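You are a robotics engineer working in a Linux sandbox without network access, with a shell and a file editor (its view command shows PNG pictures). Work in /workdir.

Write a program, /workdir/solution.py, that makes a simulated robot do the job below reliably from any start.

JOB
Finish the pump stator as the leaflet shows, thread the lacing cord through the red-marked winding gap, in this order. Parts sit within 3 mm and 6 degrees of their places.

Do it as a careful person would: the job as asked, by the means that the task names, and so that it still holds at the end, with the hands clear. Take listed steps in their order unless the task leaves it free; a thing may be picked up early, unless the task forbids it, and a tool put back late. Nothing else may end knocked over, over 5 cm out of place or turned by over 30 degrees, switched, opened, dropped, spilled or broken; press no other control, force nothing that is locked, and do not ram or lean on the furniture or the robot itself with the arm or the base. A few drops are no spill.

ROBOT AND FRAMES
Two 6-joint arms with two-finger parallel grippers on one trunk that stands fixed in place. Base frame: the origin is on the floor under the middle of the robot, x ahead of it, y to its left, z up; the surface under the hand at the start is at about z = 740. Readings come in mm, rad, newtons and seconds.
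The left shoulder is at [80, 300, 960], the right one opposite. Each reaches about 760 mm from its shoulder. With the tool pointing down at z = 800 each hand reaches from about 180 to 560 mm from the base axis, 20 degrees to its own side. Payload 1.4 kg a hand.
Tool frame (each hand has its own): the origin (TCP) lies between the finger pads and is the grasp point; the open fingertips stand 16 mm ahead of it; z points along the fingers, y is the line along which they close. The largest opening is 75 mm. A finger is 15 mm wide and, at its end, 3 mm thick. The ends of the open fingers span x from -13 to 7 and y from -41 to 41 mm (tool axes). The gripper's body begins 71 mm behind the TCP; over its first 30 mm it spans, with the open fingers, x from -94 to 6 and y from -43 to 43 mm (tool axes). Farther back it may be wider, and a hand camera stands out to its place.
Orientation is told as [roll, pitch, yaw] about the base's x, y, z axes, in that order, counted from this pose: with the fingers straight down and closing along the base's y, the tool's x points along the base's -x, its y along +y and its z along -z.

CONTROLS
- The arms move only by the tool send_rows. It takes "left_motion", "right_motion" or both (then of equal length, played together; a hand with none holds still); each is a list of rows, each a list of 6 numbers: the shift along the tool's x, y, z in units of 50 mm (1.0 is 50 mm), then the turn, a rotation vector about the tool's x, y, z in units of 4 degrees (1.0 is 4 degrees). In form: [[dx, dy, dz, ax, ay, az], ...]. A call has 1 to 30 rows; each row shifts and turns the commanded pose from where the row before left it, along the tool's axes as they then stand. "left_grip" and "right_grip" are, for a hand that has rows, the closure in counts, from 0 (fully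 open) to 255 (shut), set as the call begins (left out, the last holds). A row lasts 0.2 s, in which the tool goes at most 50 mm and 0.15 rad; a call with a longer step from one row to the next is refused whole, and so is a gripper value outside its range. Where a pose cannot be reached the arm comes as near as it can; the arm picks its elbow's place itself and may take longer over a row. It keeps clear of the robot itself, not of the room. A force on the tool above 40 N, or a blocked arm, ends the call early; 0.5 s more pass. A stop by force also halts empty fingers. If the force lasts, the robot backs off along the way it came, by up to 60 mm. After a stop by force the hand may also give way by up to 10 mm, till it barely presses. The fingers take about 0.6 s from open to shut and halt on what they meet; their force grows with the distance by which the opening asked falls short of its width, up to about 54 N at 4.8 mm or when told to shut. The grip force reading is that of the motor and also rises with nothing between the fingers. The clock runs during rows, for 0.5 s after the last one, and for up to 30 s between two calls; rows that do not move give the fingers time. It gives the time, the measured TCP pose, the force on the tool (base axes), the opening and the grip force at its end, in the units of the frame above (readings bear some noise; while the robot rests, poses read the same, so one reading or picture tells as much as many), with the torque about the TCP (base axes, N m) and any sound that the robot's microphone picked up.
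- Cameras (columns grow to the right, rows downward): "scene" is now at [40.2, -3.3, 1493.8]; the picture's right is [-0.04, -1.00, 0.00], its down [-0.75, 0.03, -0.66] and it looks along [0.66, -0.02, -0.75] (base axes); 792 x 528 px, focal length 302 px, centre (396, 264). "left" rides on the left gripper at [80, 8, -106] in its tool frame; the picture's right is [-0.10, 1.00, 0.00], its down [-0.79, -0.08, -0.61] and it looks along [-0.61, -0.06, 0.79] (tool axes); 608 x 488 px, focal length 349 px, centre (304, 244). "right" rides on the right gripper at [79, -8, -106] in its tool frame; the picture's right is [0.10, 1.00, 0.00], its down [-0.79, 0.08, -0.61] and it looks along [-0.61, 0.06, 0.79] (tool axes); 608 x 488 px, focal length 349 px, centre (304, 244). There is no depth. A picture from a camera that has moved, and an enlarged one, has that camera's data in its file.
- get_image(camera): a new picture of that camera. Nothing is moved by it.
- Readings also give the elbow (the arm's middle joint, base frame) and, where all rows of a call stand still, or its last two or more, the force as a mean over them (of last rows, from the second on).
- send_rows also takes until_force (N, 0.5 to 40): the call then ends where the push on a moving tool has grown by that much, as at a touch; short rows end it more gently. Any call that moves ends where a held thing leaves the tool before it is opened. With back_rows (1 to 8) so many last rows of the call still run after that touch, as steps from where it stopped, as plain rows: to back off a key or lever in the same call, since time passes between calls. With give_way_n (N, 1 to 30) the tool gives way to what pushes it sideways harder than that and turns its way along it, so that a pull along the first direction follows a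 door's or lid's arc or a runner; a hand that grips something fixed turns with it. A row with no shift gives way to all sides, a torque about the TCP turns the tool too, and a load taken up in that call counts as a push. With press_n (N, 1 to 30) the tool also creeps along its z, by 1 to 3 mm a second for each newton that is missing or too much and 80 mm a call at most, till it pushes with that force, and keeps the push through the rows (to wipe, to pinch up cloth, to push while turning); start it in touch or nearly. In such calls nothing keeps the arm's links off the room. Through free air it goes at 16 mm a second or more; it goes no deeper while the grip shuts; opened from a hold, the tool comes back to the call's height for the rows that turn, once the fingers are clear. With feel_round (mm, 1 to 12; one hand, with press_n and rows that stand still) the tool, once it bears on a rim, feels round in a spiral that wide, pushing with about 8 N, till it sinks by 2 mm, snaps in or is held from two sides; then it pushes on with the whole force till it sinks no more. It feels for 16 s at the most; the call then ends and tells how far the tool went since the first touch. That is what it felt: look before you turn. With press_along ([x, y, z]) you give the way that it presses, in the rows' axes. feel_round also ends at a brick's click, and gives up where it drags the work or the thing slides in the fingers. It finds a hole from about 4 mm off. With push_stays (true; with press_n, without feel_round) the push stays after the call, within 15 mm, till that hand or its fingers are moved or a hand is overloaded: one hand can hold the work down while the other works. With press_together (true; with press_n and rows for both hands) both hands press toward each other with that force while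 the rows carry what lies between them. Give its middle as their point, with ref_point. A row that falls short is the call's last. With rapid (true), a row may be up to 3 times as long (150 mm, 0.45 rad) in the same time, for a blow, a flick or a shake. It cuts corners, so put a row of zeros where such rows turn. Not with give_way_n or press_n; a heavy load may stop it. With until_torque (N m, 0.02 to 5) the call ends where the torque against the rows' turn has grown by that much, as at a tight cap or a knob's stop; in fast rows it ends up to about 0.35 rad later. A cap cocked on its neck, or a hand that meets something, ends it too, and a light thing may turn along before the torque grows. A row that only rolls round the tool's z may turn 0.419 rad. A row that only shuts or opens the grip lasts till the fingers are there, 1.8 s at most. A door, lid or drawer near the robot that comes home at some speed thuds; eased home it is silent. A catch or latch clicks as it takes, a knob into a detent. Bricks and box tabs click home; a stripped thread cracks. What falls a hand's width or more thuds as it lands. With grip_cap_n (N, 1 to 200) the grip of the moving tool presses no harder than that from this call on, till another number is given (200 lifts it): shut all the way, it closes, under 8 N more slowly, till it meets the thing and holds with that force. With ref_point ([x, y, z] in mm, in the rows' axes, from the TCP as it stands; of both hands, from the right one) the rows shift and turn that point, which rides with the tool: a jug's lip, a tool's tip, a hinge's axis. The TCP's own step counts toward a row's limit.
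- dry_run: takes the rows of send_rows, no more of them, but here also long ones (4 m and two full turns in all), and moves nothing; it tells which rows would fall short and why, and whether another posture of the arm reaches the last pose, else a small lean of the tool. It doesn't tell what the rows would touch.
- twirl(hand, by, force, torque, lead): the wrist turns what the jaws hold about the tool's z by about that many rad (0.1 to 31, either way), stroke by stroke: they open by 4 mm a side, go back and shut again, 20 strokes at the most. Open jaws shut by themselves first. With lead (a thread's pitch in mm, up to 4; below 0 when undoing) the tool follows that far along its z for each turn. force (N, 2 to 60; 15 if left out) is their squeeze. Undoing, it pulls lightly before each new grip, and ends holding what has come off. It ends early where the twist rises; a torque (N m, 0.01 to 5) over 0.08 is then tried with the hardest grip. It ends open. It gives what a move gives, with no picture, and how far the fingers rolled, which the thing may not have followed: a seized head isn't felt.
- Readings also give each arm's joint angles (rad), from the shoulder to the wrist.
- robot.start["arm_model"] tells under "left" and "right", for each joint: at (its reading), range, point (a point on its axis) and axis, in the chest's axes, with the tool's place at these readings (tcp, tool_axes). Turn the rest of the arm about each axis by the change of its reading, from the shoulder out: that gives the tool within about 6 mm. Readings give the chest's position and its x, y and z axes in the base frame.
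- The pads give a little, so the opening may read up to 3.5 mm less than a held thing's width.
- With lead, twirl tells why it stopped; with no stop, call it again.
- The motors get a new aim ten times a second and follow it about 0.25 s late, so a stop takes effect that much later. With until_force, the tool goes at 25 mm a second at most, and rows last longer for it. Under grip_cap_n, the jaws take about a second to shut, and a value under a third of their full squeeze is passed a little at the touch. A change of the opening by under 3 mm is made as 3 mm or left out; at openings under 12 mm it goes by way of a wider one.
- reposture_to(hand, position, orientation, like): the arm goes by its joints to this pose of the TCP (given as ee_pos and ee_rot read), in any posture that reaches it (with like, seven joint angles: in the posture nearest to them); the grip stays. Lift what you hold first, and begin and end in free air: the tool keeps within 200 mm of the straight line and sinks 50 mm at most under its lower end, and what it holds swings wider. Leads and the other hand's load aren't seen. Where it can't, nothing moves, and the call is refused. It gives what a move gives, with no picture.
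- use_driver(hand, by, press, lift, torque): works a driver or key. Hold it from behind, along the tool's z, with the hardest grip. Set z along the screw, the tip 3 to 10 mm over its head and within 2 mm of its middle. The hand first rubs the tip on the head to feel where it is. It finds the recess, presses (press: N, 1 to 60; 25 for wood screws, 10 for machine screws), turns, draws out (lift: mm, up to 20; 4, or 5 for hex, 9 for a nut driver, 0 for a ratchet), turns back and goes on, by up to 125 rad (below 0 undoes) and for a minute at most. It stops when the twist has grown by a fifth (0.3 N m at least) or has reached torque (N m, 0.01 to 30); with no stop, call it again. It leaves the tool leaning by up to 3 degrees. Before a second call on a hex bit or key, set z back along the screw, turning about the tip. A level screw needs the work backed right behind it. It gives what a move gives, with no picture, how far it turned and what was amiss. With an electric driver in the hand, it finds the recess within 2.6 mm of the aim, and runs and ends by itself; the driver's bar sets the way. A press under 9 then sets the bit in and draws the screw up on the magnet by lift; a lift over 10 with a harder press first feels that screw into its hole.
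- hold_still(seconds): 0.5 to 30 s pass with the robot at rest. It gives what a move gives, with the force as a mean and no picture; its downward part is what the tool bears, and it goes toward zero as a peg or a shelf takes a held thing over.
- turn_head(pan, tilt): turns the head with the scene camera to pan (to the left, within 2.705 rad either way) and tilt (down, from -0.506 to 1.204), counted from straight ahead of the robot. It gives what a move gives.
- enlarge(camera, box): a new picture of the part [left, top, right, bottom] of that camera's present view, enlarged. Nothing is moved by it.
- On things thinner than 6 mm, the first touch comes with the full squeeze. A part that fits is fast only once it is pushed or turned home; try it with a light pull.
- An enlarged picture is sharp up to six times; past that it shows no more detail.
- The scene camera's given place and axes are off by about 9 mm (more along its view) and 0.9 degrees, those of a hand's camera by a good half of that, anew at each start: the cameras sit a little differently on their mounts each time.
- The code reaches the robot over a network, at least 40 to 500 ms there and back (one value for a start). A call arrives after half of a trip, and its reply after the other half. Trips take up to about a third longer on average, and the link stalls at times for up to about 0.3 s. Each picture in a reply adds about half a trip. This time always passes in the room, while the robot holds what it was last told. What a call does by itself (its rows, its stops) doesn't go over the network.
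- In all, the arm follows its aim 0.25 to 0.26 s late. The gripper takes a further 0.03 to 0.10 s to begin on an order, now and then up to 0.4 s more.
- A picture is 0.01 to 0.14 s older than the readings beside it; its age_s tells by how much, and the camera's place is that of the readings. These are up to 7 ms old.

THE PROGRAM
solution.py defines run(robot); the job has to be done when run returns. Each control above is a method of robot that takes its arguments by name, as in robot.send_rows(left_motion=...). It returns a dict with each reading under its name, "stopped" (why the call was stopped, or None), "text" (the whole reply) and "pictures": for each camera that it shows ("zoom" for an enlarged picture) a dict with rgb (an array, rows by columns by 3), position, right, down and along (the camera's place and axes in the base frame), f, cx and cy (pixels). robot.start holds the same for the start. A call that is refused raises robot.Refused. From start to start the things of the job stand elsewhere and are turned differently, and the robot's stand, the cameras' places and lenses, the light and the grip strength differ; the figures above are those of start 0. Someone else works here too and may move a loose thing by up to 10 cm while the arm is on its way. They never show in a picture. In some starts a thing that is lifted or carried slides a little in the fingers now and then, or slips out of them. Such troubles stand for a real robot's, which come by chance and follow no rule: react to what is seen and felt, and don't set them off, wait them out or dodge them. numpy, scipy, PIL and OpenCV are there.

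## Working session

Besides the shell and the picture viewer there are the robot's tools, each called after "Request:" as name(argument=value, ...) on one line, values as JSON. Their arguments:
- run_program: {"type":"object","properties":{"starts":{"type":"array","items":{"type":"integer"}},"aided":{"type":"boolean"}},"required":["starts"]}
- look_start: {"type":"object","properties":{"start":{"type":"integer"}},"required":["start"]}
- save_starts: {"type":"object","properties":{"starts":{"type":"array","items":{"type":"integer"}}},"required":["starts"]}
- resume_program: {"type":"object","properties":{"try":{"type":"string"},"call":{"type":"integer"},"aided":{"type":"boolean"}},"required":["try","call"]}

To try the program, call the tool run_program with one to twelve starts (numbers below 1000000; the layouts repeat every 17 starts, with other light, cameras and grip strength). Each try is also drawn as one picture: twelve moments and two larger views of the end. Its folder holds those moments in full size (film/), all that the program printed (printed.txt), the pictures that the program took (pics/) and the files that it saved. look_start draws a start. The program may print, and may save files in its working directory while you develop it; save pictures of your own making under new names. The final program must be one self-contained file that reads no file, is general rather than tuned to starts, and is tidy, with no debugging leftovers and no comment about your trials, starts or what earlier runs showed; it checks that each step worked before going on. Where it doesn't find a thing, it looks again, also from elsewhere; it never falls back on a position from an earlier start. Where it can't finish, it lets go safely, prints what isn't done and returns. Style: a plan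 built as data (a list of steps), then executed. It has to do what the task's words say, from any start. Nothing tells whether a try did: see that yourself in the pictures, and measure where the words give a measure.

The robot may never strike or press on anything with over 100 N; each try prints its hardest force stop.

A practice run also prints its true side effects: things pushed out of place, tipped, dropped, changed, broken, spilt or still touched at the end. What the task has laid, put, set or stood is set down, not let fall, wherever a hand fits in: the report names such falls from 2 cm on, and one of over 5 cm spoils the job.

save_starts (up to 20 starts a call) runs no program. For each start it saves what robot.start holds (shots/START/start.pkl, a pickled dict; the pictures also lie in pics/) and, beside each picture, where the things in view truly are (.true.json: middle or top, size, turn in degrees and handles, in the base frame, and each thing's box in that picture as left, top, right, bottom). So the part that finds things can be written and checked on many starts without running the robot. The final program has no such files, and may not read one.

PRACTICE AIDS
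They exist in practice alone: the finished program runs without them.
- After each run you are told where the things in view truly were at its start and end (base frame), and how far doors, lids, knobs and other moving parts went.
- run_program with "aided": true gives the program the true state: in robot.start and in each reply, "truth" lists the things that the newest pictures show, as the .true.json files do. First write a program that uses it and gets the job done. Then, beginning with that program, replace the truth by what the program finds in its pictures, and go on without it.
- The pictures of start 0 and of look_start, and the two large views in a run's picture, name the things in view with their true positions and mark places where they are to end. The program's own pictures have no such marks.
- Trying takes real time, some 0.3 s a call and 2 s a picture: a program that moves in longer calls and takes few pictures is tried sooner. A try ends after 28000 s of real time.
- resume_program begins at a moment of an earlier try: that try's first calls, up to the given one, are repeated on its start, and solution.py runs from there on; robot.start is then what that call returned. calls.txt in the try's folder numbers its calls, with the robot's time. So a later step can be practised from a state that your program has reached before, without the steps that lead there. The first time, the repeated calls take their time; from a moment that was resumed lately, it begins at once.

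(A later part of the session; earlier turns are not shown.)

```bash
cd /workdir/dev; cat geom.py vision.py
```

```text
import collections
import functools
import heapq
import itertools

import cv2
import numpy as np
from scipy.spatial.transform import Rotation

# ---------------------------------------------------------------- geometry

X, Y, Z = np.eye(3)
HERE = np.eye(4)
POINTING_DOWN = np.diag([-1.0, 1.0, -1.0])


def rot(vector):
    return cv2.Rodrigues(np.asarray(vector, float))[0]


def rotvec(R):
    return Rotation.from_matrix(R).as_rotvec()


def pose(R=np.eye(3), p=(0, 0, 0)):
    T = np.eye(4)
    T[:3, :3], T[:3, 3] = R, p
    return T


def shift(*p):
    return pose(p=np.ravel(p))


def turn(axis, degrees):
    return pose(rot(np.asarray(axis) * np.radians(degrees)))


def inv(T):
    return pose(T[:3, :3].T, -T[:3, :3].T @ T[:3, 3])


def squared(T):
    """T with the rounding errors taken out of its axes."""
    return pose(Rotation.from_matrix(T[:3, :3]).as_matrix(), T[:3, 3])


def apply(T, points):
    return np.asarray(points, float) @ T[:3, :3].T + T[:3, 3]


def unit(v):
    return v / np.maximum(np.linalg.norm(v, axis=-1, keepdims=True), 1e-9)


def nudged(T, twist):
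    """T shifted by twist[:3] and turned about its own origin by twist[3:], in the outer axes."""
    return pose(rot(twist[3:]) @ T[:3, :3], T[:3, 3] + twist[:3])


def twist_to(A, B):
    return np.r_[B[:3, 3] - A[:3, 3], rotvec(B[:3, :3] @ A[:3, :3].T)]


def apart(A, B):
    """Distance (mm) and angle (degrees) between two poses."""
    twist = twist_to(A, B)
    return np.linalg.norm(twist[:3]), np.degrees(np.linalg.norm(twist[3:]))


def tool_axes(heading, tilt):
    """The tool leaning from straight down by tilt toward heading (degrees), closing level."""
    return turn(Z, heading) @ turn(Y, -tilt) @ pose(POINTING_DOWN)


def station(angle, radius=0.0, z=0.0):
    """A frame on the stator: x points outward, y along the circle, z up."""
    return turn(Z, angle) @ shift(radius, 0, z)


def spread(mm, degrees):
    return np.r_[np.ones(3) * mm, np.ones(3) * np.radians(degrees)]


def cross_matrix(v):
    return np.cross(np.eye(3), v)


def leverage(T, point):
    """How a pose at this point, fixed to frame T, moves with a twist in T's own axes."""
    R = T[:3, :3]
    return np.block([[R, -cross_matrix(point - T[:3, 3]) @ R], [np.zeros((3, 3)), R]])


def box_distance(points, middle, half):
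    beyond = np.abs(points - middle) - half
    return np.linalg.norm(np.maximum(beyond, 0), axis=-1) + np.minimum(beyond.max(-1), 0)


def rod_distance(points, a, b, radius):
    a, way = np.asarray(a, float), np.subtract(b, a)
    along = np.clip((points - a) @ way / (way @ way), 0, 1)
    return np.linalg.norm(points - a - along[..., None] * way, axis=-1) - radius


def box_corners(middle, half):
    return middle + np.array([(x, y, z) for x in (-1, 1) for y in (-1, 1) for z in (-1, 1)]) * half


def line(a, b, step):
    return np.linspace(a, b, int(np.linalg.norm(np.subtract(b, a)) / step) + 2)
from geom import *

# ---------------------------------------------------------------- fitting outlines to pictures

# A cue weighs the logarithms of red, green and blue so that the inside of an edge scores high.
DARK, DIM = (-0.6, -0.25, -0.15), (-1.6, -0.2, -0.2)
RED, BLUE, YELLOW = (1.3, -1.3, 0), (-0.8, 0, 0.8), (0, 1.0, -1.0)
GREEN, COPPER, WHITE, EITHER = (-1.5, 1.5, 0), (0.8, 0, -0.8), (-0.6, 0, 0.8), (0, 0, 0)


class View:
    """A picture with its camera's pose (x right, y down, z along)."""

    def __init__(self, picture, T=None):
        self.rgb = np.asarray(picture["rgb"])
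        self.plain = self.rgb.astype(np.float32)
        self.log = np.log(self.plain + 12)
        self.f, self.centre = picture["f"], np.array([picture["cx"], picture["cy"]]) - 0.5
        axes = np.column_stack([picture[k] for k in ("right", "down", "along")])
        self.told = pose(Rotation.from_matrix(axes).as_matrix(), picture["position"])
        self.T = self.told if T is None else T
        self.size = np.array(self.rgb.shape[1::-1])
        self.screens = []
        self.slopes = {}

    def project(self, points):
        local = apply(inv(self.T), points)
        depth = np.maximum(local[..., 2], 1.0)
        return self.centre + self.f * local[..., :2] / depth[..., None], depth

    def ray(self, pixel):
        xy = (np.asarray(pixel, float) - self.centre) / self.f
        return unit(np.concatenate([xy, np.ones_like(xy[..., :1])], -1) @ self.T[:3, :3].T)

    def at_height(self, pixel, z):
        ray, eye = self.ray(pixel), self.T[:3, 3]
        return eye + ray * ((z - eye[2]) / ray[..., 2])[..., None]

    def frames(self, points, border=4):
        pixels, depth = self.project(points)
        return ((pixels > border) & (pixels < self.size - 1 - border)).all(-1) & (depth > 20)

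    def shows(self, points):
        shown = self.frames(points)
        for screen in self.screens:
            shown[shown] = ~hidden(points[shown], self.T[:3, 3], screen)
        return shown


def hidden(points, eye, solid):
    """Which of the points have something solid on the way to the eye."""
    if not len(points):
        return np.zeros(0, bool)
    span = np.linalg.norm(eye - points, axis=1)
    steps = np.r_[np.arange(2, 20, 1.5), np.arange(20, 150, 3.0), np.arange(150, 420, 9.0)]
    steps = steps[steps < span.max() - 20]
    spots = points[:, None] + unit(eye - points)[:, None] * steps[:, None]
    return (solid(spots.reshape(-1, 3)).reshape(spots.shape[:2]) & (steps < span[:, None] - 20)).any(1)


def sample(image, pixels):
    flat = pixels.reshape(-1, pixels.shape[-2], 2).astype(np.float32)
    values = cv2.remap(image, flat, None, cv2.INTER_LINEAR, borderMode=cv2.BORDER_REPLICATE)
    return values.reshape(pixels.shape[:-1] + image.shape[2:])


def edge(a, b, outward, cue, step=1.5):
    """Rows of point, direction, outward direction and cue along a straight edge."""
    a, b = np.asarray(a, float), np.asarray(b, float)
    count = max(1, int(np.linalg.norm(b - a) / step))
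    points = a + (b - a) * ((np.arange(count) + 0.5) / count)[:, None]
    return np.hstack([points, np.tile(np.r_[unit(b - a), outward, cue], (count, 1))])


def arc(radius, z, outward, cue, step, span=(0, 360), centre=(0, 0)):
    """The same along a level arc; outward is given as (radial, upward)."""
    count = max(1, int(np.radians(span[1] - span[0]) * radius / step))
    angles = np.radians(span[0] + (span[1] - span[0]) * (np.arange(count) + 0.5) / count)
    radial = np.c_[np.cos(angles), np.sin(angles), np.zeros(count)]
    return np.hstack([radial * radius + np.r_[centre, z], np.cross(Z, radial),
                      radial * outward[0] + Z * outward[1], np.tile(cue, (count, 1))])


def moved(T, edges):
    R = T[:3, :3]
    return np.hstack([apply(T, edges[:, :3]), edges[:, 3:6] @ R.T, edges[:, 6:9] @ R.T, edges[:, 9:]])


def flanks(eye, centre, radius, low, high, cue, step=1.5):
    """The two contour lines of an upright cylinder."""
    toward = np.r_[eye[:2] - centre[:2], 0]
    lean = radius / np.linalg.norm(toward)
    rows = []
    for side in (-1, 1):
        normal = unit(toward) * lean + side * np.cross(Z, unit(toward)) * np.sqrt(max(1 - lean ** 2, 0))
        foot = np.r_[centre[:2], 0] + normal * radius
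        rows.append(edge(foot + Z * low, foot + Z * high, normal, cue, step))
    return np.vstack(rows)


def contour(corners, eye, cue, steps=(1.2, 0.6)):
    """The contour of the convex body with these corners; steps are for long and for short edges."""
    middle = corners.mean(0)
    sight = unit(middle - eye)
    across = unit(np.cross(sight, (0.31, 0.52, 0.8)))
    rays = corners - eye
    flat = np.c_[rays @ across, rays @ np.cross(sight, across)] / (rays @ sight)[:, None]
    ring = corners[cv2.convexHull((flat * 1000).astype(np.float32), returnPoints=False)[:, 0]]
    rows = []
    for a, b in zip(ring, np.roll(ring, -1, 0)):
        outward = unit(np.cross(a - eye, b - eye))
        rows.append(edge(a, b, outward * np.sign(outward @ (a - middle)), cue, steps[int(np.linalg.norm(b - a) < 12)]))
    return np.vstack(rows)


def outline(pieces, eye, cue):
    """The outline of several convex bodies together."""
    contours = [contour(corners, eye, cue) for corners in pieces]
    rows = np.vstack(contours)
    beside = rows[:, :3] + 0.15 * rows[:, 6:9] - eye
    return rows[~np.any([(beside @ each[:, 6:9].T < 0).all(1) for each in contours], 0)]


def image_edges(view, edges):
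    """Pixels of edge points and their outward unit normals in the picture."""
    pixels, depth = view.project(edges[:, :3])
    along = unit(view.project(edges[:, :3] + 0.1 * edges[:, 3:6])[0] - pixels)
    normals = np.c_[along[:, 1], -along[:, 0]]
    outward = view.project(edges[:, :3] + 0.1 * edges[:, 6:9])[0] - pixels
    return pixels, normals * np.where((normals * outward).sum(1) < 0, -1, 1)[:, None], depth


def contrast(difference, cues):
    """How well a step in colour (inside less outside) suits each edge's cue."""
    signed = np.einsum("n...c,nc->n...", difference, cues)
    unsigned = np.abs(difference).mean(-1)
    free = ~cues.any(1).reshape((-1,) + (1,) * (signed.ndim - 1))
    return np.maximum(np.where(free, unsigned, signed), 0)


def saturated(strength):
    return strength / (strength + 0.25)


def falls(profile):
    """The drop from inside to outside at each place along profiles across edges."""
    return (2 * (profile[:, 2:-4] + profile[:, 1:-5] - profile[:, 4:-2] - profile[:, 5:-1])
            + profile[:, :-6] - profile[:, 6:]) / 5


def seek_edges(view, edges, reach):
    """For each edge point, the offset (pixels) to the likeliest step within reach, and its strength."""
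    pixels, normals, _ = image_edges(view, edges)
    pitch = max(0.5, reach / 12)
    half = int(np.ceil(reach / pitch)) + 18
    offsets = np.arange(-half, half + 1) * pitch
    along = np.c_[normals[:, 1], -normals[:, 0]]
    lines = pixels[:, None] + normals[:, None] * offsets[:, None]
    profile = sum(sample(view.plain, lines + along[:, None] * k) for k in (-2, -1, 0, 1, 2)) / 5
    steps = contrast(falls(np.log(profile + 12)), edges[:, 9:])
    # The soft border of a shadow goes on falling to both sides; a true edge does not.
    steps = saturated(np.maximum(steps[:, 10:-10] - np.minimum(steps[:, :-20], steps[:, 20:]), 0))
    profile, offsets = profile[:, 10:-10], offsets[13:-13]
    here = steps[:, 4:-4]
    merit = here * (here >= steps[:, 3:-5]) * (here > steps[:, 5:-3]) * np.exp(-0.5 * (offsets[4:-4] / (0.6 * reach)) ** 2)
    rows, best = np.arange(len(edges)), merit.argmax(1) + 4
    strength = np.where(merit.max(1) > 0, steps[rows, best], 0)
    # Logarithms draw an edge toward its darker side, so its exact place is read from plain values.
    drops = falls(profile)
    drops = np.einsum("nkc,nc->nk", drops, unit(drops[rows, best]))
    for _ in range(3):
        best = best - 1 + np.argmax([drops[rows, best + k] for k in (-1, 0, 1)], 0)
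    a, b, c = (drops[rows, best + k] for k in (-1, 0, 1))
    fine = 0.5 * (a - c) / np.minimum(a - 2 * b + c, -1e-6)
    return offsets[best] + np.clip(fine, -0.5, 0.5) * pitch, strength


def seen_edges(shape, T, view):
    """The edges of a shape at pose T that the view shows, in the shape's frame."""
    eye = apply(inv(T), view.T[:3, 3])
    edges = shape.edges(eye)
    edges = edges[np.abs((unit(eye - edges[:, :3]) * edges[:, 3:6]).sum(1)) < 0.95]
    return edges[view.shows(apply(T, edges[:, :3]))]


# A fitted pose, the share of its edges that were found, their number, the pose's covariance,
# and a finer measure than the share by which to compare fits.
Fit = collections.namedtuple("Fit", "T share count covariance merit", defaults=(0.0, 0, None, 0.0))


def refine(shape, views, T, doubt, reaches=(10, 6, 4, 2.5, 2), prior=None):
    """Pull the shape's edges onto the pictures' edges; doubt tells how far it may stray from prior."""
    prior = T if prior is None else prior
    stiffness = np.diag(1 / doubt ** 2) if doubt.ndim == 1 else np.linalg.inv(doubt)
    result = Fit(T)
    for reach in reaches:
        matches = []
        for view in views:
            local = seen_edges(shape, T, view)
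            if len(local) >= 4:
                edges = moved(T, local)
                pixels, normals, _ = image_edges(view, edges)
                offsets, strength = seek_edges(view, edges, reach)
                matches.append((view, local[:, :3], normals, (pixels * normals).sum(1) + offsets, strength))
        if not matches:
            return result
        strength = np.concatenate([match[4] for match in matches])
        for scale in (reach, reach / 2, reach / 3, max(reach / 5, 0.5)):
            rows, misses = [], []
            for view, local, normals, found, _ in matches:
                points = apply(T, local)
                pixels, depth = view.project(points)
                lean = -(normals * (pixels - view.centre)).sum(1) / view.f
                push = (np.c_[normals, lean] @ view.T[:3, :3].T) * (view.f / depth)[:, None]
                rows.append(np.hstack([push, np.cross(points - T[:3, 3], push)]))
                misses.append(found - (pixels * normals).sum(1))
            rows, misses = np.vstack(rows), np.concatenate(misses)
            weights = np.where(strength > 0.15, strength, 0) / (1 + (misses / scale) ** 2) ** 2
            weights = weights / max(1.5, reach / 2) ** 2
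            normal = rows.T @ (rows * weights[:, None]) + stiffness
            T = nudged(T, np.linalg.solve(normal, rows.T @ (misses * weights) + stiffness @ twist_to(T, prior)))
        good = (strength > 0.2) & (np.abs(misses) < 1.2)
        merit = (np.minimum(strength / 0.4, 1) / (1 + misses ** 2)).sum() / (len(misses) + 4)
        result = Fit(T, good.mean(), int(good.sum()), np.linalg.inv(normal), merit)
    return result


def slide(shape, view, T, reach, blur=1.5):
    """Shift the shape across the picture, by up to reach pixels, to where its edges suit best."""
    edges = seen_edges(shape, T, view)
    if len(edges) < 8:
        return 0.0, T
    edges = moved(T, edges[::len(edges) // 250 + 1])
    pixels, normals, depth = image_edges(view, edges)
    smooth = cv2.GaussianBlur(view.log, (0, 0), blur * 0.7)
    steps = np.arange(-reach, reach + 1, blur * 1.3)
    shifts = np.stack(np.meshgrid(steps, steps), -1).reshape(-1, 2)
    spots, across = pixels[:, None] + shifts, normals[:, None] * blur * 1.2
    suits = saturated(contrast(sample(smooth, spots - across) - sample(smooth, spots + across), edges[:, 9:]))
    score = suits.mean(0) * (1 - 0.15 * (shifts ** 2).sum(1) / reach ** 2)
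    best = score.argmax()
    middle = pixels.mean(0)
    way = (view.ray(middle + shifts[best]) - view.ray(middle)) * depth.mean()
    return score[best], shift(way) @ T


def locate(shape, views, T, doubt, tries=1, keep=3):
    """Find the shape near pose T: slide several guesses over the first view and refine the best."""
    view = views[0]
    covariance = np.diag(doubt ** 2) if doubt.ndim == 1 else doubt
    scale = view.f / np.linalg.norm(T[:3, 3] - view.T[:3, 3])
    reach = float(np.clip(2.5 * np.sqrt(np.diag(covariance)[:3].max()) * scale, 6, 150))
    blur = max(1.5, reach / 26)
    sight = unit(T[:3, 3] - view.T[:3, 3])
    chance = np.random.default_rng(len(views) + tries)
    guesses = [T]
    for depth in np.linspace(-2, 2, tries - 1) * np.sqrt(sight @ covariance[:3, :3] @ sight):
        guesses.append(nudged(T, np.r_[sight * depth, chance.multivariate_normal(np.zeros(6), covariance)[3:]]))
    slid = sorted((slide(shape, view, guess, reach, blur) for guess in guesses), key=lambda s: -s[0])
    reaches = (5 * blur, 3.5 * blur, 2.5 * blur, 4, 2.5, 2)
    fits = [refine(shape, views, guess, doubt, reaches, T) for _, guess in slid[:keep]]
    return max(fits, key=lambda fit: fit.merit)


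def scan(view, edges, middle, count):
    """The scores and level shifts with which these edges suit the picture best."""
    edges = edges[::len(edges) // 90 + 1]
    pixels, normals, _ = image_edges(view, edges)
    cue = tuple(edges[0, 9:])
    if cue not in view.slopes:
        smooth = cv2.GaussianBlur(view.log @ np.float32(cue), (0, 0), 1.5)
        dx, dy = (cv2.Sobel(smooth, cv2.CV_32F, k, 1 - k)[::2, ::2] / 2 for k in (1, 0))
        steps = [np.maximum(-dx * np.cos(a) - dy * np.sin(a), 0) for a in np.arange(16) * np.pi / 8]
        view.slopes[cue] = [np.pad(saturated(step), 150) for step in steps]
    height, width = np.array(view.slopes[cue][0].shape) - 300
    score = np.zeros((height, width), np.float32)
    ways = np.round(np.arctan2(normals[:, 1], normals[:, 0]) * 8 / np.pi).astype(int) % 16
    corners = np.clip((pixels - view.project(middle)[0]) / 2 + 150, 0, 300).round().astype(int)
    for (column, row), way in zip(corners, ways):
        score += view.slopes[cue][way][row:row + height, column:column + width] / len(ways)
    rows, columns = np.nonzero(score == cv2.dilate(score, np.ones((15, 15), np.uint8)))
    return [(score[rows[k], columns[k]], view.at_height((2 * columns[k], 2 * rows[k]), middle[2]) - middle)
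            for k in np.argsort(-score[rows, columns])[:count]]
```

```bash
cd /workdir/dev; cat shapes.py body.py
```

```text
from vision import *

# ---------------------------------------------------------------- the stator and its parts

BENCH = -95.0


class Stator:
    """Its frame has the origin in the middle of the stack's top and x toward the open slots."""

    PITCH = 22.5
    BORE, TOOTH, OUTSIDE, STACK = 40.9, 6.23, 75.0, 50.0
    RING = (50.0, 70.0, 16.0, 31.0)
    SLOT, WEDGE_TOP, WEDGE_REST = 44.4, 11.0, 9.0
    GROOVE, GROOVE_FLOOR, GROOVE_PLAY = 60.0, 18.5, 1.25
    LEAD, COLLAR_TOP, LEAD_TOP, COLLAR, WIRE = 66.0, 39.0, 93.0, 4.25, 1.4
    LEADS = {"blue": 112.5, "yellow": 90.0, "red": 67.5}
    OPEN_SLOTS = (-56.25, -33.75, -11.25, 11.25, 33.75, 56.25)
    POCKETS = (22.5, -22.5, -67.5)
    TIES = (45, 0, -45, -90, 135, 157.5, 180, -157.5)
    GAP, KNOT = -135.0, (-63.0, -33.0, 24.0)
    CUFF = (47.0, 61.0, 6.1, 1.25)
    MARK = (4.55, 16.5, 62.0)
    POSTS = (180, 60, -60)
    TIE = (1.8, 49.0, 71.0, 32.0)

    def __init__(self):
        self.spots = np.vstack([line(station(angle, self.LEAD, 36)[:3, 3], station(angle, self.LEAD, 92)[:3, 3], 3)
                                for angle in self.LEADS.values()])
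        self.sleeved = set()
        self.wedged = {a for a in np.arange(-168.75, 180, self.PITCH) if a not in self.OPEN_SLOTS}

    def solid(self, points):
        x, y, z = points.T
        radius, angle = np.hypot(x, y), np.degrees(np.arctan2(y, x))
        beside = np.abs(np.radians(angle % self.PITCH - self.PITCH / 2)) * radius
        inner, outer, low, high = self.RING
        stack = (z < -0.3) & (radius > self.BORE + 0.8) & (radius < self.OUTSIDE - 0.4)
        ring = ((radius - (inner + outer) / 2) / 10.8) ** 4 + ((z - (low + high) / 2) / 8.3) ** 4 < 1
        legs = (z > 0) & (z < high - 5) & (radius > 48.5) & (radius < 61) & (beside < 4.3 + np.maximum(z - 8, 0) / 2)
        wedges = (z < self.WEDGE_TOP - 0.4) & (np.abs(radius - self.SLOT) < 1.2) & (beside < 4.2)
        return stack | ring | legs | (wedges & np.isin(self.slot_of(points), list(self.wedged)))

    def distance(self, points):
        flat = np.c_[np.hypot(points[:, 0], points[:, 1]), points[:, 2]]
        found = [box_distance(flat, (58, -45), (17, 45)), box_distance(flat, (60, 23.5), (6.5, 4)) - 4.5,
                 box_distance(flat, (54, 8), (7, 8)), box_distance(flat, (47, -91), (47, 4))]
        found += [box_distance(apply(inv(station(angle)), points), (85, 0, -58), (12, 10, 35)) for angle in self.POSTS]
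        for angle in self.LEADS.values():
            foot = station(angle, self.LEAD)[:3, 3]
            found.append(rod_distance(points, foot + Z * 31, foot + Z * (self.LEAD_TOP - 1.5), 1.5))
            found.append(rod_distance(points, foot + Z * 31, foot + Z * 36, self.COLLAR))
        found.append(np.where(np.isin(self.slot_of(points), list(self.wedged)),
                              box_distance(flat, (self.SLOT, 0), (1.6, self.WEDGE_TOP)), np.inf))
        return np.min(found, 0)

    def slot_of(self, points):
        return (np.degrees(np.arctan2(points[:, 1], points[:, 0])) // self.PITCH + 0.5) * self.PITCH

    def features(self, eye):
        def facing(T, sign):
            return sign * apply(inv(T), eye)[0] > 0.3 * np.linalg.norm(eye[:2] - T[:2, 3])

        for angle in np.arange(0, 360, self.PITCH):
            T, w = station(angle, self.BORE), self.TOOTH
            if facing(T, -1):
                yield "tooth top", moved(T, edge((0, 1 - w, 0), (0, w - 1, 0), Z, DARK, 1.2))
                for side in (-1, 1):
                    yield "tooth side", moved(T, edge((0, side * w, -1), (0, side * w, -25), side * Y, DIM, 2))
        for angle in self.wedged:
            T = station(angle, self.SLOT)
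            yield "wedge", moved(T, box_edges(apply(inv(T), eye), (1.5, 4.5), 2, self.WEDGE_TOP, RED, foot=False))
        for colour, angle in self.LEADS.items():
            centre = station(angle, self.LEAD)[:3, 3]
            cue = {"blue": BLUE, "yellow": (-1.0, 1.4, -0.3), "red": (0.4, -1.4, 1.0)}[colour]
            yield "collar", flanks(eye, centre, self.COLLAR, self.COLLAR_TOP - 7, self.COLLAR_TOP - 1, cue, 0.7)
            if colour not in self.sleeved:
                yield "lead", flanks(eye, centre, self.WIRE, self.COLLAR_TOP + 3, self.LEAD_TOP - 2, EITHER, 2.5)
                away = unit(np.r_[centre[:2] - eye[:2], 0]) * np.sign(eye[2] - self.LEAD_TOP)
                top, across = centre + Z * self.LEAD_TOP + away * 0.8, np.cross(Z, away) * 0.5
                yield "lead top", edge(top - across, top + across, Z + away, EITHER, 0.2)
        half, drop, start = self.MARK
        for radius, sign in ((self.OUTSIDE + 0.1, 1), (self.BORE - 0.1, -1)):
            T = station(self.GAP, radius)
            if facing(T, sign):
                for side in (-1, 1):
                    yield f"mark{sign}", moved(T, edge((0, side * half, -1), (0, side * half, 1 - drop), side * Y, RED, 1))
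                yield f"mark foot{sign}", moved(T, edge((0, 1 - half, -drop), (0, half - 1, -drop), -Z, RED, 0.4))
        if eye[2] > 15:
            T = station(self.GAP)
            yield "mark end", moved(T, edge((start, 1 - half, 0), (start, half - 1, 0), -X, RED, 0.6))
            for side in (-1, 1):
                yield "mark top", moved(T, edge((start + 1, side * half, 0), (74, side * half, 0), side * Y, RED, 1))
            rim = arc(self.OUTSIDE, 0, (1, 0), EITHER, 3)
            yield "rim", rim[(unit(eye - rim[:, :3]) * rim[:, 6:9]).sum(1) < 0]
        for angle in self.TIES:
            T = station(angle)
            half, inner, outer, top = self.TIE
            sight = unit(apply(inv(T), eye) - (60, 0, top))
            for side in (-1, 1):
                if sight[2] > 0.3 and abs(sight[1]) < 1.2 * sight[2]:
                    yield f"tie top {angle} {side}", moved(T, edge((56, side * half, top), (64, side * half, top), side * Y, WHITE, 1.2))
                for radius, sign in ((inner, -1), (outer, 1)):
                    if sign * sight[0] > 0.6:
                        yield f"tie{sign} {angle} {side}", moved(T, edge((radius, side * half, 20), (radius, side * half, 27), side * Y, WHITE, 1.2))
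        if np.hypot(*eye[:2]) > self.OUTSIDE + 5:
            yield "stack", flanks(eye, np.zeros(3), self.OUTSIDE, -25, -1, EITHER, 1.5)

    def edges(self, eye):
        rows = np.vstack([rows for _, rows in self.features(eye)])
        return rows[~hidden(rows[:, :3], eye, self.solid)]


def box_edges(eye, half, low, high, cue, foot=True, trim=0.8, step=1.5):
    """The contour of an upright box."""
    lows, highs = np.r_[-half[0], -half[1], low], np.r_[half[0], half[1], high]
    rows = []
    for along in range(3):
        i, j = (along + 1) % 3, (along + 2) % 3
        for si in (-1, 1):
            for sj in (-1, 1):
                corner = np.where(np.eye(3)[i] * si + np.eye(3)[j] * sj > 0, highs, lows)
                on_foot = along != 2 and corner[2] == low
                if ((eye[i] - corner[i]) * si > 0) != ((eye[j] - corner[j]) * sj > 0) and (foot or not on_foot):
                    a, b = corner.copy(), corner.copy()
                    a[along], b[along] = lows[along] + trim, highs[along] - trim
                    rows.append(edge(a, b, np.eye(3)[i] * si + np.eye(3)[j] * sj, cue, step))
    return np.vstack(rows) if rows else np.zeros((0, 12))


def level_ring(half, z):
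    return np.array([(x * half[0], y * half[1], z) for x in (-1, 1) for y in (-1, 1)])


class Part:
    """A loose part. Its frame has the origin at the end that goes in first, and z along its length."""

    TURNS, CORD, seated = (0, 180), np.inf, False

    def __init__(self, T, racked=False):
        self.T, self.racked = T, racked
        self.middle = Z * self.LENGTH / 2
        self.half = np.r_[self.HALF, self.LENGTH / 2]
        self.spots = np.vstack([line(corner, corner + Z * self.LENGTH, 4) for corner in level_ring(self.HALF, 0)])

    @classmethod
    def symmetries(cls):
        return [flip @ turn(Z, angle) for flip in (HERE, shift(Z * cls.LENGTH) @ turn(X, 180)) for angle in cls.TURNS]

    def twins(self):
        """The poses that this part may be taken to have; one from a rack keeps its sides as they are."""
        return [self.T] if self.racked else [self.T @ S for S in self.symmetries()]

    def edges(self, eye):
        return contour(self.CORNERS, eye, self.CUE)

    def distance(self, points):
        return box_distance(points, self.middle, self.half)

    @classmethod
    def lying(cls, roll=0):
        """Its pose when it lies level with its middle at the origin and its leading end toward x."""
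        return turn(Y, -90) @ turn(Z, roll) @ shift(-Z * cls.LENGTH / 2)

    @property
    def centre(self):
        return apply(self.T, self.middle)

    def spine(self, low, high):
        return line(Z * low, Z * high, 3)


class Wedge(Part):
    NAME, CUE, HALF, LENGTH = "slot wedge", (1.0, -1.4, 0), (1.5, 4.5), 62.0
    FOOT, RACK = 8.0, 28.0
    CORNERS = np.vstack([level_ring((1, 3.5), 0), level_ring(HALF, 2), level_ring(HALF, 60), level_ring((1, 3.5), 62)])


class Sleeve(Part):
    HALF, LENGTH = (3.8, 3.8), 45.0
    FOOT, RACK = 20.0, 20.0
    CORNERS = np.array([station(angle, radius, z)[:3, 3] for angle in range(0, 360, 15)
                        for radius, z in ((3.4, 0), (3.82, 0.4), (3.82, 44.6), (3.4, 45))])

    def edges(self, eye):
        return contour(self.CORNERS, eye, self.CUE, (1.5, 0.3))

    def twins(self):
        return [T @ turn(Z, angle) for T in super().twins()[::2] for angle in range(0, 360, 15)]

    def distance(self, points):
        return box_distance(np.c_[np.hypot(points[:, 0], points[:, 1]), points[:, 2]], (0, 22.5), (3.8, 22.5))


class BlueSleeve(Sleeve):
    NAME, CUE, COLOUR = "blue sleeve", BLUE, "blue"


class YellowSleeve(Sleeve):
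    NAME, CUE, COLOUR = "yellow sleeve", YELLOW, "yellow"


class RedSleeve(Sleeve):
    NAME, CUE, COLOUR = "red sleeve", RED, "red"


class Separator(Part):
    """A thin sheet, bent round a centre that lies on its -x."""

    NAME, CUE, HALF, LENGTH = "phase separator", (-1.0, 2.0, -1.0), (0.5, 17.0), 28.0
    FOOT, RACK = 12.0, 20.0
    RADIUS, SPAN, TURNS = 60.0, 16.3, (0,)
    # Their rack goes on in a plate with the bodkin's two rests: middles, from the last separator, and half sizes.
    RACK_END = (((-1, 32, 10), (25, 8, 10)), ((-1, 84, 2), (15, 45, 2)), ((-1, 78, 7), (12, 3, 7)), ((-1, 118, 7), (12, 3, 7)))

    def __init__(self, T, racked=False):
        super().__init__(T, racked)
        self.spots = np.array([self.on_sheet(angle, z) for angle in np.linspace(-self.SPAN, self.SPAN, 9)
                               for z in np.linspace(0, self.LENGTH, 6)])
        joints = np.array([[self.on_sheet(angle, z, out) for z in (0, self.LENGTH) for out in (-self.HALF[0], self.HALF[0])]
                           for angle in np.linspace(-self.SPAN, self.SPAN, 6)])
        self.pieces = np.concatenate([joints[:-1], joints[1:]], 1)

    def on_sheet(self, angle, z, out=0.0):
        return station(angle, self.RADIUS + out, z)[:3, 3] - X * self.RADIUS

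    def spine(self, low, high):
        return self.spots[(self.spots[:, 2] >= low) & (self.spots[:, 2] <= high)]

    def edges(self, eye):
        return outline(self.pieces, eye, self.CUE)

    def distance(self, points):
        x, y, z = (points + X * self.RADIUS).T
        return box_distance(np.c_[np.hypot(x, y) - self.RADIUS, np.arctan2(y, x) * self.RADIUS, z], self.middle, self.half)


class Bodkin(Part):
    """Its point leads; the cord leaves its other end and reaches CORD mm from the knot on the stator."""

    NAME, CUE, HALF, LENGTH, CORD = "lacing bodkin", YELLOW, (1.5, 2.5), 58.0, 270.0
    CORNERS = np.vstack([level_ring((0.6, 0.6), 0), level_ring(HALF, 6), level_ring(HALF, 58)])

    @classmethod
    def symmetries(cls):
        return [turn(Z, angle) for angle in cls.TURNS]

    def twins(self):
        return [self.T]

    def edges(self, eye):
        return np.vstack([super().edges(eye), flanks(eye, np.zeros(3), 1.2, self.LENGTH + 1, self.LENGTH + 6, WHITE, 0.7)])
from shapes import *

# ---------------------------------------------------------------- the arm's build


class Linkage:
    """Joints: swing, shoulder, elbow, wrist pitch, wrist side, roll; all zero stands straight up."""

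    LINKS = ((0, 0, 0), (20.0, 0, 0), (0, 0, 264.0), (0, 0, 252.2), (0, 0, 73.8), (0, 0, 0))
    AXES = (Z, Y, Y, Y, X, Z)
    TOOL = (43.5, 0, 166.7)
    LOW = np.array([-2.5, -1.5, 0.0, -1.29, -1.53, -2.05])
    HIGH = np.array([2.5, 2.05, 2.8, 1.77, 1.53, 2.05])

    def __init__(self, root):
        self.root = root

    def frames(self, joints):
        T, frames = self.root, []
        for link, axis, angle in zip(self.LINKS, self.AXES, joints):
            T = T @ pose(rot(axis * angle), link)
            frames.append(T)
        return frames + [T @ shift(self.TOOL)]

    def tool(self, joints):
        return self.frames(joints)[-1]

    def solve(self, T):
        """The joint angles for tool poses, and how many mm the arm could stretch farther."""
        upper, fore, last = (link[2] for link in self.LINKS[2:5])
        T = inv(self.root) @ T
        x, y, z = (T[..., :3, :] @ np.r_[np.negative(self.TOOL), 1]).T
        swing = np.arctan2(y, x)
        north, west, upward = (T[..., k, :3].T for k in range(3))
        forward, sideways = north * np.cos(swing) + west * np.sin(swing), west * np.cos(swing) - north * np.sin(swing)
        pitch = np.pi - np.arctan2(forward[2], -upward[2])
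        side, roll = -np.arcsin(np.clip(sideways[2], -1, 1)), np.arctan2(sideways[0], sideways[1])
        ahead, up = np.hypot(x, y) - self.LINKS[1][0] - last * np.sin(pitch), z - last * np.cos(pitch)
        span = np.hypot(ahead, up)
        elbow = np.arccos(np.clip((span ** 2 - upper ** 2 - fore ** 2) / (2 * upper * fore), -1, 1))
        shoulder = np.arctan2(ahead, up) - np.arctan2(fore * np.sin(elbow), upper + fore * np.cos(elbow))
        return np.stack([swing, shoulder, elbow, pitch - shoulder - elbow, side, roll], -1), upper + fore - span

    def spare(self, T, offsets=0.0):
        """What is left to the nearest limit, counting a degree of a joint as 2 mm of stretch."""
        joints, stretch = self.solve(T)
        below, above = joints - offsets - self.LOW, self.HIGH - joints + offsets
        return np.minimum(stretch, 2 * np.degrees(np.minimum(np.delete(below, 2, -1).min(-1), above.min(-1))))


class Gripper:
    """The hand's shape in its tool frame."""

    FRONT, TIP, ROOT = 7.0, 16.0, -71.0
    BACK = ((-71, -47, -35, -19, -1, 16), (-88, -88, -64, -42, -24, -4.2))
    THICK = ((-71, -45, -40, -10.2, 16), (22, 22, 20.4, 7.9, 3.3))
    BODY = ((-44, 0, -79), (50, 43, 8))
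    MOTOR = ((-43.5, 0, -110), (-43.5, 0, -175), 31)

    def __init__(self, side):
        self.side = side
        self.camera = np.array([90, 8 * side, -120.0])
        self.stick = (self.camera * (0, 1, 1) - X * 15, self.camera, 6)
        self.stored = {}

    def balls(self, opening):
        """Rows of centre and radius that cover its surface."""
        opening = round(opening)
        if opening not in self.stored:
            skin = []
            for z in np.r_[np.arange(self.TIP, -14, -2.0), np.arange(-14, self.ROOT, -3.0)]:
                back, thick = np.interp(z, *self.BACK), np.interp(z, *self.THICK)
                rim = [line((self.FRONT, 0, z), (self.FRONT, thick, z), 3),
                       line((self.FRONT, thick, z), (back, thick, z), 3 if z > -14 else 9),
                       line((back, thick, z), (back, 0, z), 4)]
                skin += [(np.vstack(rim) + Y * opening / 2) * (1, side, 1) for side in (-1, 1)]
            middle, half = np.array(self.BODY)
            corners = [middle + half * (x, y, 1) for x, y in ((1, 1), (1, -1), (-1, -1), (-1, 1), (1, 1))]
            skin += [line(a, b, 4) - Z * drop for a, b in zip(corners, corners[1:]) for drop in (0, 8, 16)]
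            skin = np.vstack(skin)
            rods = [(line(a, b, radius / 2), radius) for a, b, radius in (self.MOTOR, self.stick)]
            rods.append((self.camera[None], 16))
            self.stored[opening] = np.vstack([np.c_[skin, np.zeros(len(skin))]]
                                             + [np.c_[spots, np.full(len(spots), r)] for spots, r in rods])
        return self.stored[opening]

    def distance(self, points, opening):
        x, y, z = points.T
        beside = np.abs(y) - opening / 2
        finger = np.max([x - self.FRONT, (np.interp(z, *self.BACK) - x) * 0.65, -beside,
                         (beside - np.interp(z, *self.THICK)) * 0.92, z - self.TIP, self.ROOT - z], 0)
        return np.min([finger, box_distance(points, *self.BODY), rod_distance(points, *self.MOTOR),
                       rod_distance(points, *self.stick), np.linalg.norm(points - self.camera, axis=1) - 16], 0)


class Fingers:
    """The fingers' outline as their own camera sees it."""

    OUTER = ((7, 3.3, 16), (7, 7.86, -10.15), (7, 20.36, -40))
    INNER = ((7, 0, 16), (-4.15, 0, 16), (-24, 1.26, -1), (-42, 2.89, -19))

    def __init__(self, opening):
        rows = []
        for side in (-1, 1):
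            for chain, outward in ((self.OUTER, Y * side), (self.INNER, Z - X / 2)):
                corners = (np.array(chain) + Y * opening / 2) * (1, side, 1)
                rows += [edge(a + unit(b - a), b - unit(b - a), outward, EITHER, 1.2)
                         for a, b in zip(corners, corners[1:])]
        self.rows = np.vstack(rows)

    def edges(self, eye):
        return self.rows
```

```bash
cd /workdir/dev; cat arm.py bench.py
```

```text
from body import *

# ---------------------------------------------------------------- moving an arm


class Trouble(Exception):
    """A step did not work out."""


class Arm:
    """An arm's readings, the joint angles it was last told, and what is known of its errors."""

    WIDEST = 75.0
    PLAY = np.radians([0.1, 0.06, 0.06, 0.12, 0.18, 0.2])

    def __init__(self, robot, name):
        self.robot, self.name = robot, name
        first, shoulder = np.add(robot.start["arm_model"][name]["point"][:2], robot.start["chest position"])
        self.on_base = Linkage(shift(first[0], first[1], shoulder[2]))
        self.linkage = Linkage(self.on_base.root)
        self.gripper = Gripper(np.sign(first[1]))
        self.offsets, self.untrimmed = np.zeros(6), None
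        self.note(robot.start)
        self.told = self.read.copy()
        picture = robot.start["pictures"][name]
        self.mount = inv(self.tool) @ View(picture).told
        self.lens = picture["f"], np.array(picture["rgb"].shape[1::-1])
        self.held = self.hold = self.in_hand = self.partner = self.stopped = None

    def note(self, reply):
        R = Rotation.from_euler("xyz", reply[self.name + "_ee_rot"]).as_matrix() @ POINTING_DOWN
        self.read = self.on_base.solve(pose(R, reply[self.name + "_ee_pos"]))[0]
        self.opening = reply[self.name + "_opening"]
        self.force = np.array(reply.get(self.name + "_mean force", reply[self.name + "_wrist_force"]))

    @property
    def joints(self):
        return self.read + self.offsets

    @property
    def tool(self):
        return self.linkage.tool(self.joints)

    @property
    def aim(self):
        """Where the tool would be if the joints did just as they were told."""
        return self.linkage.tool(self.told + self.offsets)

    @property
    def camera(self):
        return self.tool @ self.mount

    def joints_for(self, T):
        return self.linkage.solve(T)[0]

    def spare(self, T):
        return self.linkage.spare(T, self.offsets)

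    def limbs(self, joints):
        frames = self.linkage.frames(joints)
        elbow, wrist, hand = (frames[k][:3, 3] for k in (2, 3, 4))
        return frames[-1], [(elbow, wrist, 38), (wrist, hand, 52)]

    def balls(self, joints, opening, carrying=True):
        """The tool's pose, and rows of centre and radius that cover forearm, hand and load."""
        T, limbs = self.limbs(joints)
        hand = self.gripper.balls(opening)
        rows = [np.c_[apply(T, hand[:, :3]), hand[:, 3]]]
        rows += [np.insert(line(a, b, 25), 3, radius, 1) for a, b, radius in limbs]
        if self.held and carrying:
            rows.append(np.insert(apply(T @ self.in_hand, self.held.spots), 3, 0, 1))
        return T, np.vstack(rows)

    def distance(self, points, joints, opening):
        T, limbs = self.limbs(joints)
        found = np.min([rod_distance(points, *limb) for limb in limbs], 0)
        local = apply(inv(T), points)
        rough = np.linalg.norm(local - (0, 0, -70), axis=1) - 140
        near = rough < 30
        rough[near] = self.gripper.distance(local[near], opening)
        return np.minimum(found, rough)

    def follow(self, path, opening=None, **options):
        """Run through these true joint angles, one row each; False if something stopped the arm."""
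        if opening is not None:
            options[self.name + "_grip"] = int(np.clip(round(255 * (1 - opening / self.WIDEST)), 0, 255))
        for first in range(0, len(path), 30):
            chunk = np.array(path[first:first + 30]) - self.offsets
            poses = [self.linkage.tool(joints) for joints in [self.told, *chunk]]
            steps = [inv(a) @ b for a, b in zip(poses, poses[1:])]
            rows = [[*(step[:3, 3] / 50), *(np.degrees(rotvec(step[:3, :3])) / 4)] for step in steps]
            reply = self.robot.send_rows(**{self.name + "_motion": rows}, **options)
            for arm in (self, self.partner):
                arm.note(reply)
            self.stopped = reply["stopped"]
            self.told = self.read.copy() if self.stopped else chunk[-1]
            if self.stopped:
                return False
        return True

    def swing(self, start, goal, step=36.0):
        """Joint angles on the straight way between two postures, a row apart."""
        samples = [self.linkage.tool(joints) for joints in np.linspace(start, goal, 6)]
        gaps = np.array([apart(a, b) for a, b in zip(samples, samples[1:])])
        rows = 5 * max((gaps / (step, min(step / 5, 7.5))).max(), np.abs(goal - start).max() / 5 / 0.14)
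        return list(np.linspace(start, goal, int(rows) + 2)[1:])

    def straight(self, start, goal, step=12.0):
        """Joint angles on the straight way between two tool poses."""
        distance, angle = apart(start, goal)
        rows = int(max(distance / step, angle / min(step / 2, 7))) + 1
        twist = twist_to(start, goal)
        return [self.joints_for(nudged(start, twist * (k + 1) / rows)) for k in range(rows)]

    def glide(self, goal, step=12.0, pause=3, **options):
        path = self.straight(self.aim, goal, step)
        return self.follow(path + path[-1:] * pause, **options)

    def rest(self, rows=1, **options):
        return self.follow([self.told + self.offsets] * rows, **options)

    @property
    def trimmed(self):
        return self.untrimmed is not None

    def trim(self, T):
        """Correct the arm's place by T, for the neighbourhood of this posture."""
        if not self.trimmed:
            self.untrimmed = self.linkage.root
        self.linkage.root = squared(T @ self.linkage.root)

    def untrim(self):
        if self.trimmed:
            self.linkage.root, self.untrimmed = self.untrimmed, None

    def keep(self, part, hold):
        self.held, self.hold, self.in_hand = part, hold, inv(hold.T)

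    def let_go(self, gape):
        self.rest(4, opening=self.hold.width + gape)
        self.held = None

    def sensitivity(self, point):
        """How a pose seen at this point shifts with each joint's offset and with the camera's mount."""
        frames = self.linkage.frames(self.joints)
        columns = []
        for T, axis in zip(frames, self.linkage.AXES):
            axis = T[:3, :3] @ axis
            columns.append(np.r_[np.cross(axis, point - T[:3, 3]), axis])
        return np.hstack([np.array(columns).T, leverage(frames[-1], point)])


class Calibration:
    """A Kalman filter over the robot's place at the stator, its joint offsets and its camera mounts."""

    def __init__(self, arms):
        self.slices = {arm: slice(6 + 12 * k, 18 + 12 * k) for k, arm in enumerate(arms)}
        each = np.r_[np.radians([1.0, 1.0, 1.0, 2.5, 2.5, 2.5]), spread(6, 0.5)]
        self.P = np.diag(np.r_[12, 12, 3, np.radians([0.01, 0.01, 1.0]), each, each] ** 2)

    def move_base(self, T):
        for arm in self.slices:
            arm.linkage.root = T @ arm.linkage.root
            if arm.trimmed:
                arm.untrimmed = T @ arm.untrimmed

    def set_mount(self, arm, mount, covariance):
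        arm.mount = mount
        block = slice(self.slices[arm].start + 6, self.slices[arm].stop)
        self.P[block, block] = covariance + np.diag(spread(0.3, 0.05) ** 2)

    def model(self, arm, point):
        H = np.zeros((6, len(self.P)))
        H[:, self.slices[arm]] = arm.sensitivity(point)
        H[:, :6] = np.eye(6)
        H[:3, 3:6] = -cross_matrix(point)
        play = H[:, self.slices[arm]][:, :6] * arm.PLAY
        return H, play @ play.T + np.diag(spread(0.5, 0.1) ** 2)

    def doubt(self, arm, point):
        """The covariance of where this arm's camera would see a pose that is fixed to the bench."""
        H, noise = self.model(arm, point)
        return H @ self.P @ H.T + noise

    def learn(self, arm, seen, covariance):
        """Take in a sighting of the stator, given in the camera's frame."""
        total = np.zeros(len(self.P))
        for _ in range(3):
            found = arm.camera @ seen
            H, noise = self.model(arm, found[:3, 3])
            gain = self.P @ H.T @ np.linalg.inv(H @ self.P @ H.T + noise + 4 * covariance)
            change = gain @ (twist_to(found, HERE) + H @ total) - total
            total += change
            self.move_base(nudged(HERE, change[:6]))
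            for each, block in self.slices.items():
                each.offsets = each.offsets + change[block][:6]
                each.mount = nudged(HERE, change[block][6:]) @ each.mount
        self.P = (np.eye(len(self.P)) - gain @ H) @ self.P
        joints = np.arange(6) + self.slices[arm].start
        self.P[joints, joints] += (0.3 * arm.PLAY) ** 2
from arm import *

# ---------------------------------------------------------------- the bench: what stands where, and ways round it


class Bench:
    """Everything is told in the stator's frame."""

    WALL = 125.0
    PARKED = np.radians([35, 5, 88, 87, 0, 0])

    def __init__(self, robot):
        self.robot = robot
        self.arms = [Arm(robot, "left"), Arm(robot, "right")]
        self.arms[0].partner, self.arms[1].partner = self.arms[::-1]
        self.calibration = Calibration(self.arms)
        self.stator = Stator()
        self.parts, self.racks = [], []
        self.chance = np.random.default_rng(0)

    def parked(self, arm):
        return self.PARKED * (arm.gripper.side, 1, 1, 1, 1, 1)

    def standing(self, without=()):
        return [part for part in self.parts if part not in without and all(arm.held is not part for arm in self.arms)]

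    def gap(self, balls, without=()):
        """From these balls to the nearest thing on the bench, as far as that is under 30 mm."""
        points, radii = balls[:, :3], balls[:, 3]
        gap = min(30, (np.minimum(points[:, 2] - BENCH, self.WALL - points[:, 0]) - radii).min())
        things = [(self.stator.distance, HERE, np.zeros(3), (97, 97, 95))] if self.stator not in without else []
        things += [(part.distance, part.T, part.middle, part.half + 2) for part in self.standing(without)]
        things += [(None, HERE, *rack) for rack in self.racks]
        for measure, T, middle, half in things:
            near = (np.abs(points - apply(T, middle)) - np.abs(T[:3, :3]) @ half).max(1) < gap + radii
            if near.any():
                local = apply(inv(T), points[near])
                gap = min(gap, ((measure(local) if measure else box_distance(local, middle, half)) - radii[near]).min())
        return gap

    def clearance(self, arm, joints, opening=None, without=(), carrying=True):
        """The least gap between this arm, in this posture, and the things on the bench."""
        opening = arm.opening if opening is None else opening
        T, balls = arm.balls(joints, opening, carrying)
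        gap = self.gap(balls, without)
        if arm.held and carrying:
            gap = min(gap, arm.held.CORD - np.linalg.norm(apply(T @ arm.in_hand, Z * arm.held.LENGTH) - Stator.KNOT))
        spots = np.vstack([self.stator.spots] + [apply(part.T, part.spots) for part in self.standing(without)
                                                 if np.linalg.norm(part.centre - T[:3, 3]) < 200])
        return min(gap, arm.gripper.distance(apply(inv(T), spots), opening).min() - 1.5)

    def elbow_room(self, arm, joints, others=None, openings=None):
        """The least gap between the two arms."""
        other = arm.partner
        sides = list(zip((arm, other), (joints, other.joints if others is None else others),
                         openings or (arm.opening, other.opening)))
        gaps = []
        for first, second in (sides, sides[::-1]):
            balls = first[0].balls(*first[1:], carrying=openings is None)[1]
            gaps.append((second[0].distance(balls[:, :3], *second[1:]) - balls[:, 3]).min())
        return min(gaps)

    def free(self, arm, path, gap, room):
        return all(self.clearance(arm, joints) > gap and self.elbow_room(arm, joints) > room
                   for joints in path[len(path) // 2::-1] + path[len(path) // 2 + 1:])

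    def raised(self, arm, joints, lift, back):
        T = shift(Z * lift) @ arm.linkage.tool(joints) @ shift(-Z * back)
        return arm.joints_for(T) if arm.spare(T) > 0 else joints

    def route(self, arm, goal):
        """A short clear way by the joints from where the arm is told to be to the goal."""
        start = arm.told + arm.offsets
        gap = min(14, 0.7 * min(self.clearance(arm, start), self.clearance(arm, goal)) - 0.5)
        room = min(25, 0.7 * min(self.elbow_room(arm, start), self.elbow_room(arm, goal)) - 0.5)
        detours = ((0, 0), (50, 0), (25, 50), (110, 20), (70, 110), (190, 50), (0, 70), (150, 160))
        heads, tails = ([self.raised(arm, end, *detour) for detour in detours] for end in (start, goal))
        ways = [[start, head, tail, goal] for head in heads for tail in tails]
        ways += [[start, head, self.parked(arm), tail, goal] for head in heads for tail in tails]
        known = {}
        for way in sorted(ways, key=lambda way: np.abs(np.diff(way, axis=0) * (3, 3, 2, 1, 1, 0.5)).max(1).sum()):
            legs = [(a, b) for a, b in zip(way, way[1:]) if np.abs(a - b).max() > 1e-6]
            for a, b in legs:
                key = a.tobytes() + b.tobytes()
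                if key not in known:
                    known[key] = self.free(arm, arm.swing(a, b, 12), gap, room)
                if not known[key]:
                    break
            else:
                return [joints for a, b in legs for joints in arm.swing(a, b) + [b]][:-1]
        return None

    def travel(self, arm, goal, opening=None):
        """Take the arm to these joint angles, sending the other arm aside if it is in the way."""
        other = arm.partner
        if opening is None and np.abs(arm.told + arm.offsets - goal).max() < 0.01:
            return
        path = self.route(arm, goal) if other.held or self.elbow_room(arm, goal) > 30 else None
        if path is None and not other.held and np.abs(other.joints - self.parked(other)).max() > 0.1:
            self.travel(other, self.parked(other))
            path = self.route(arm, goal)
        if path is None:
            raise Trouble(f"no clear way for the {arm.name} arm")
        arm.untrim()
        if not arm.follow(path + [goal] * 4, opening):
            raise Trouble(f"the {arm.name} arm was stopped: {arm.stopped}")
```

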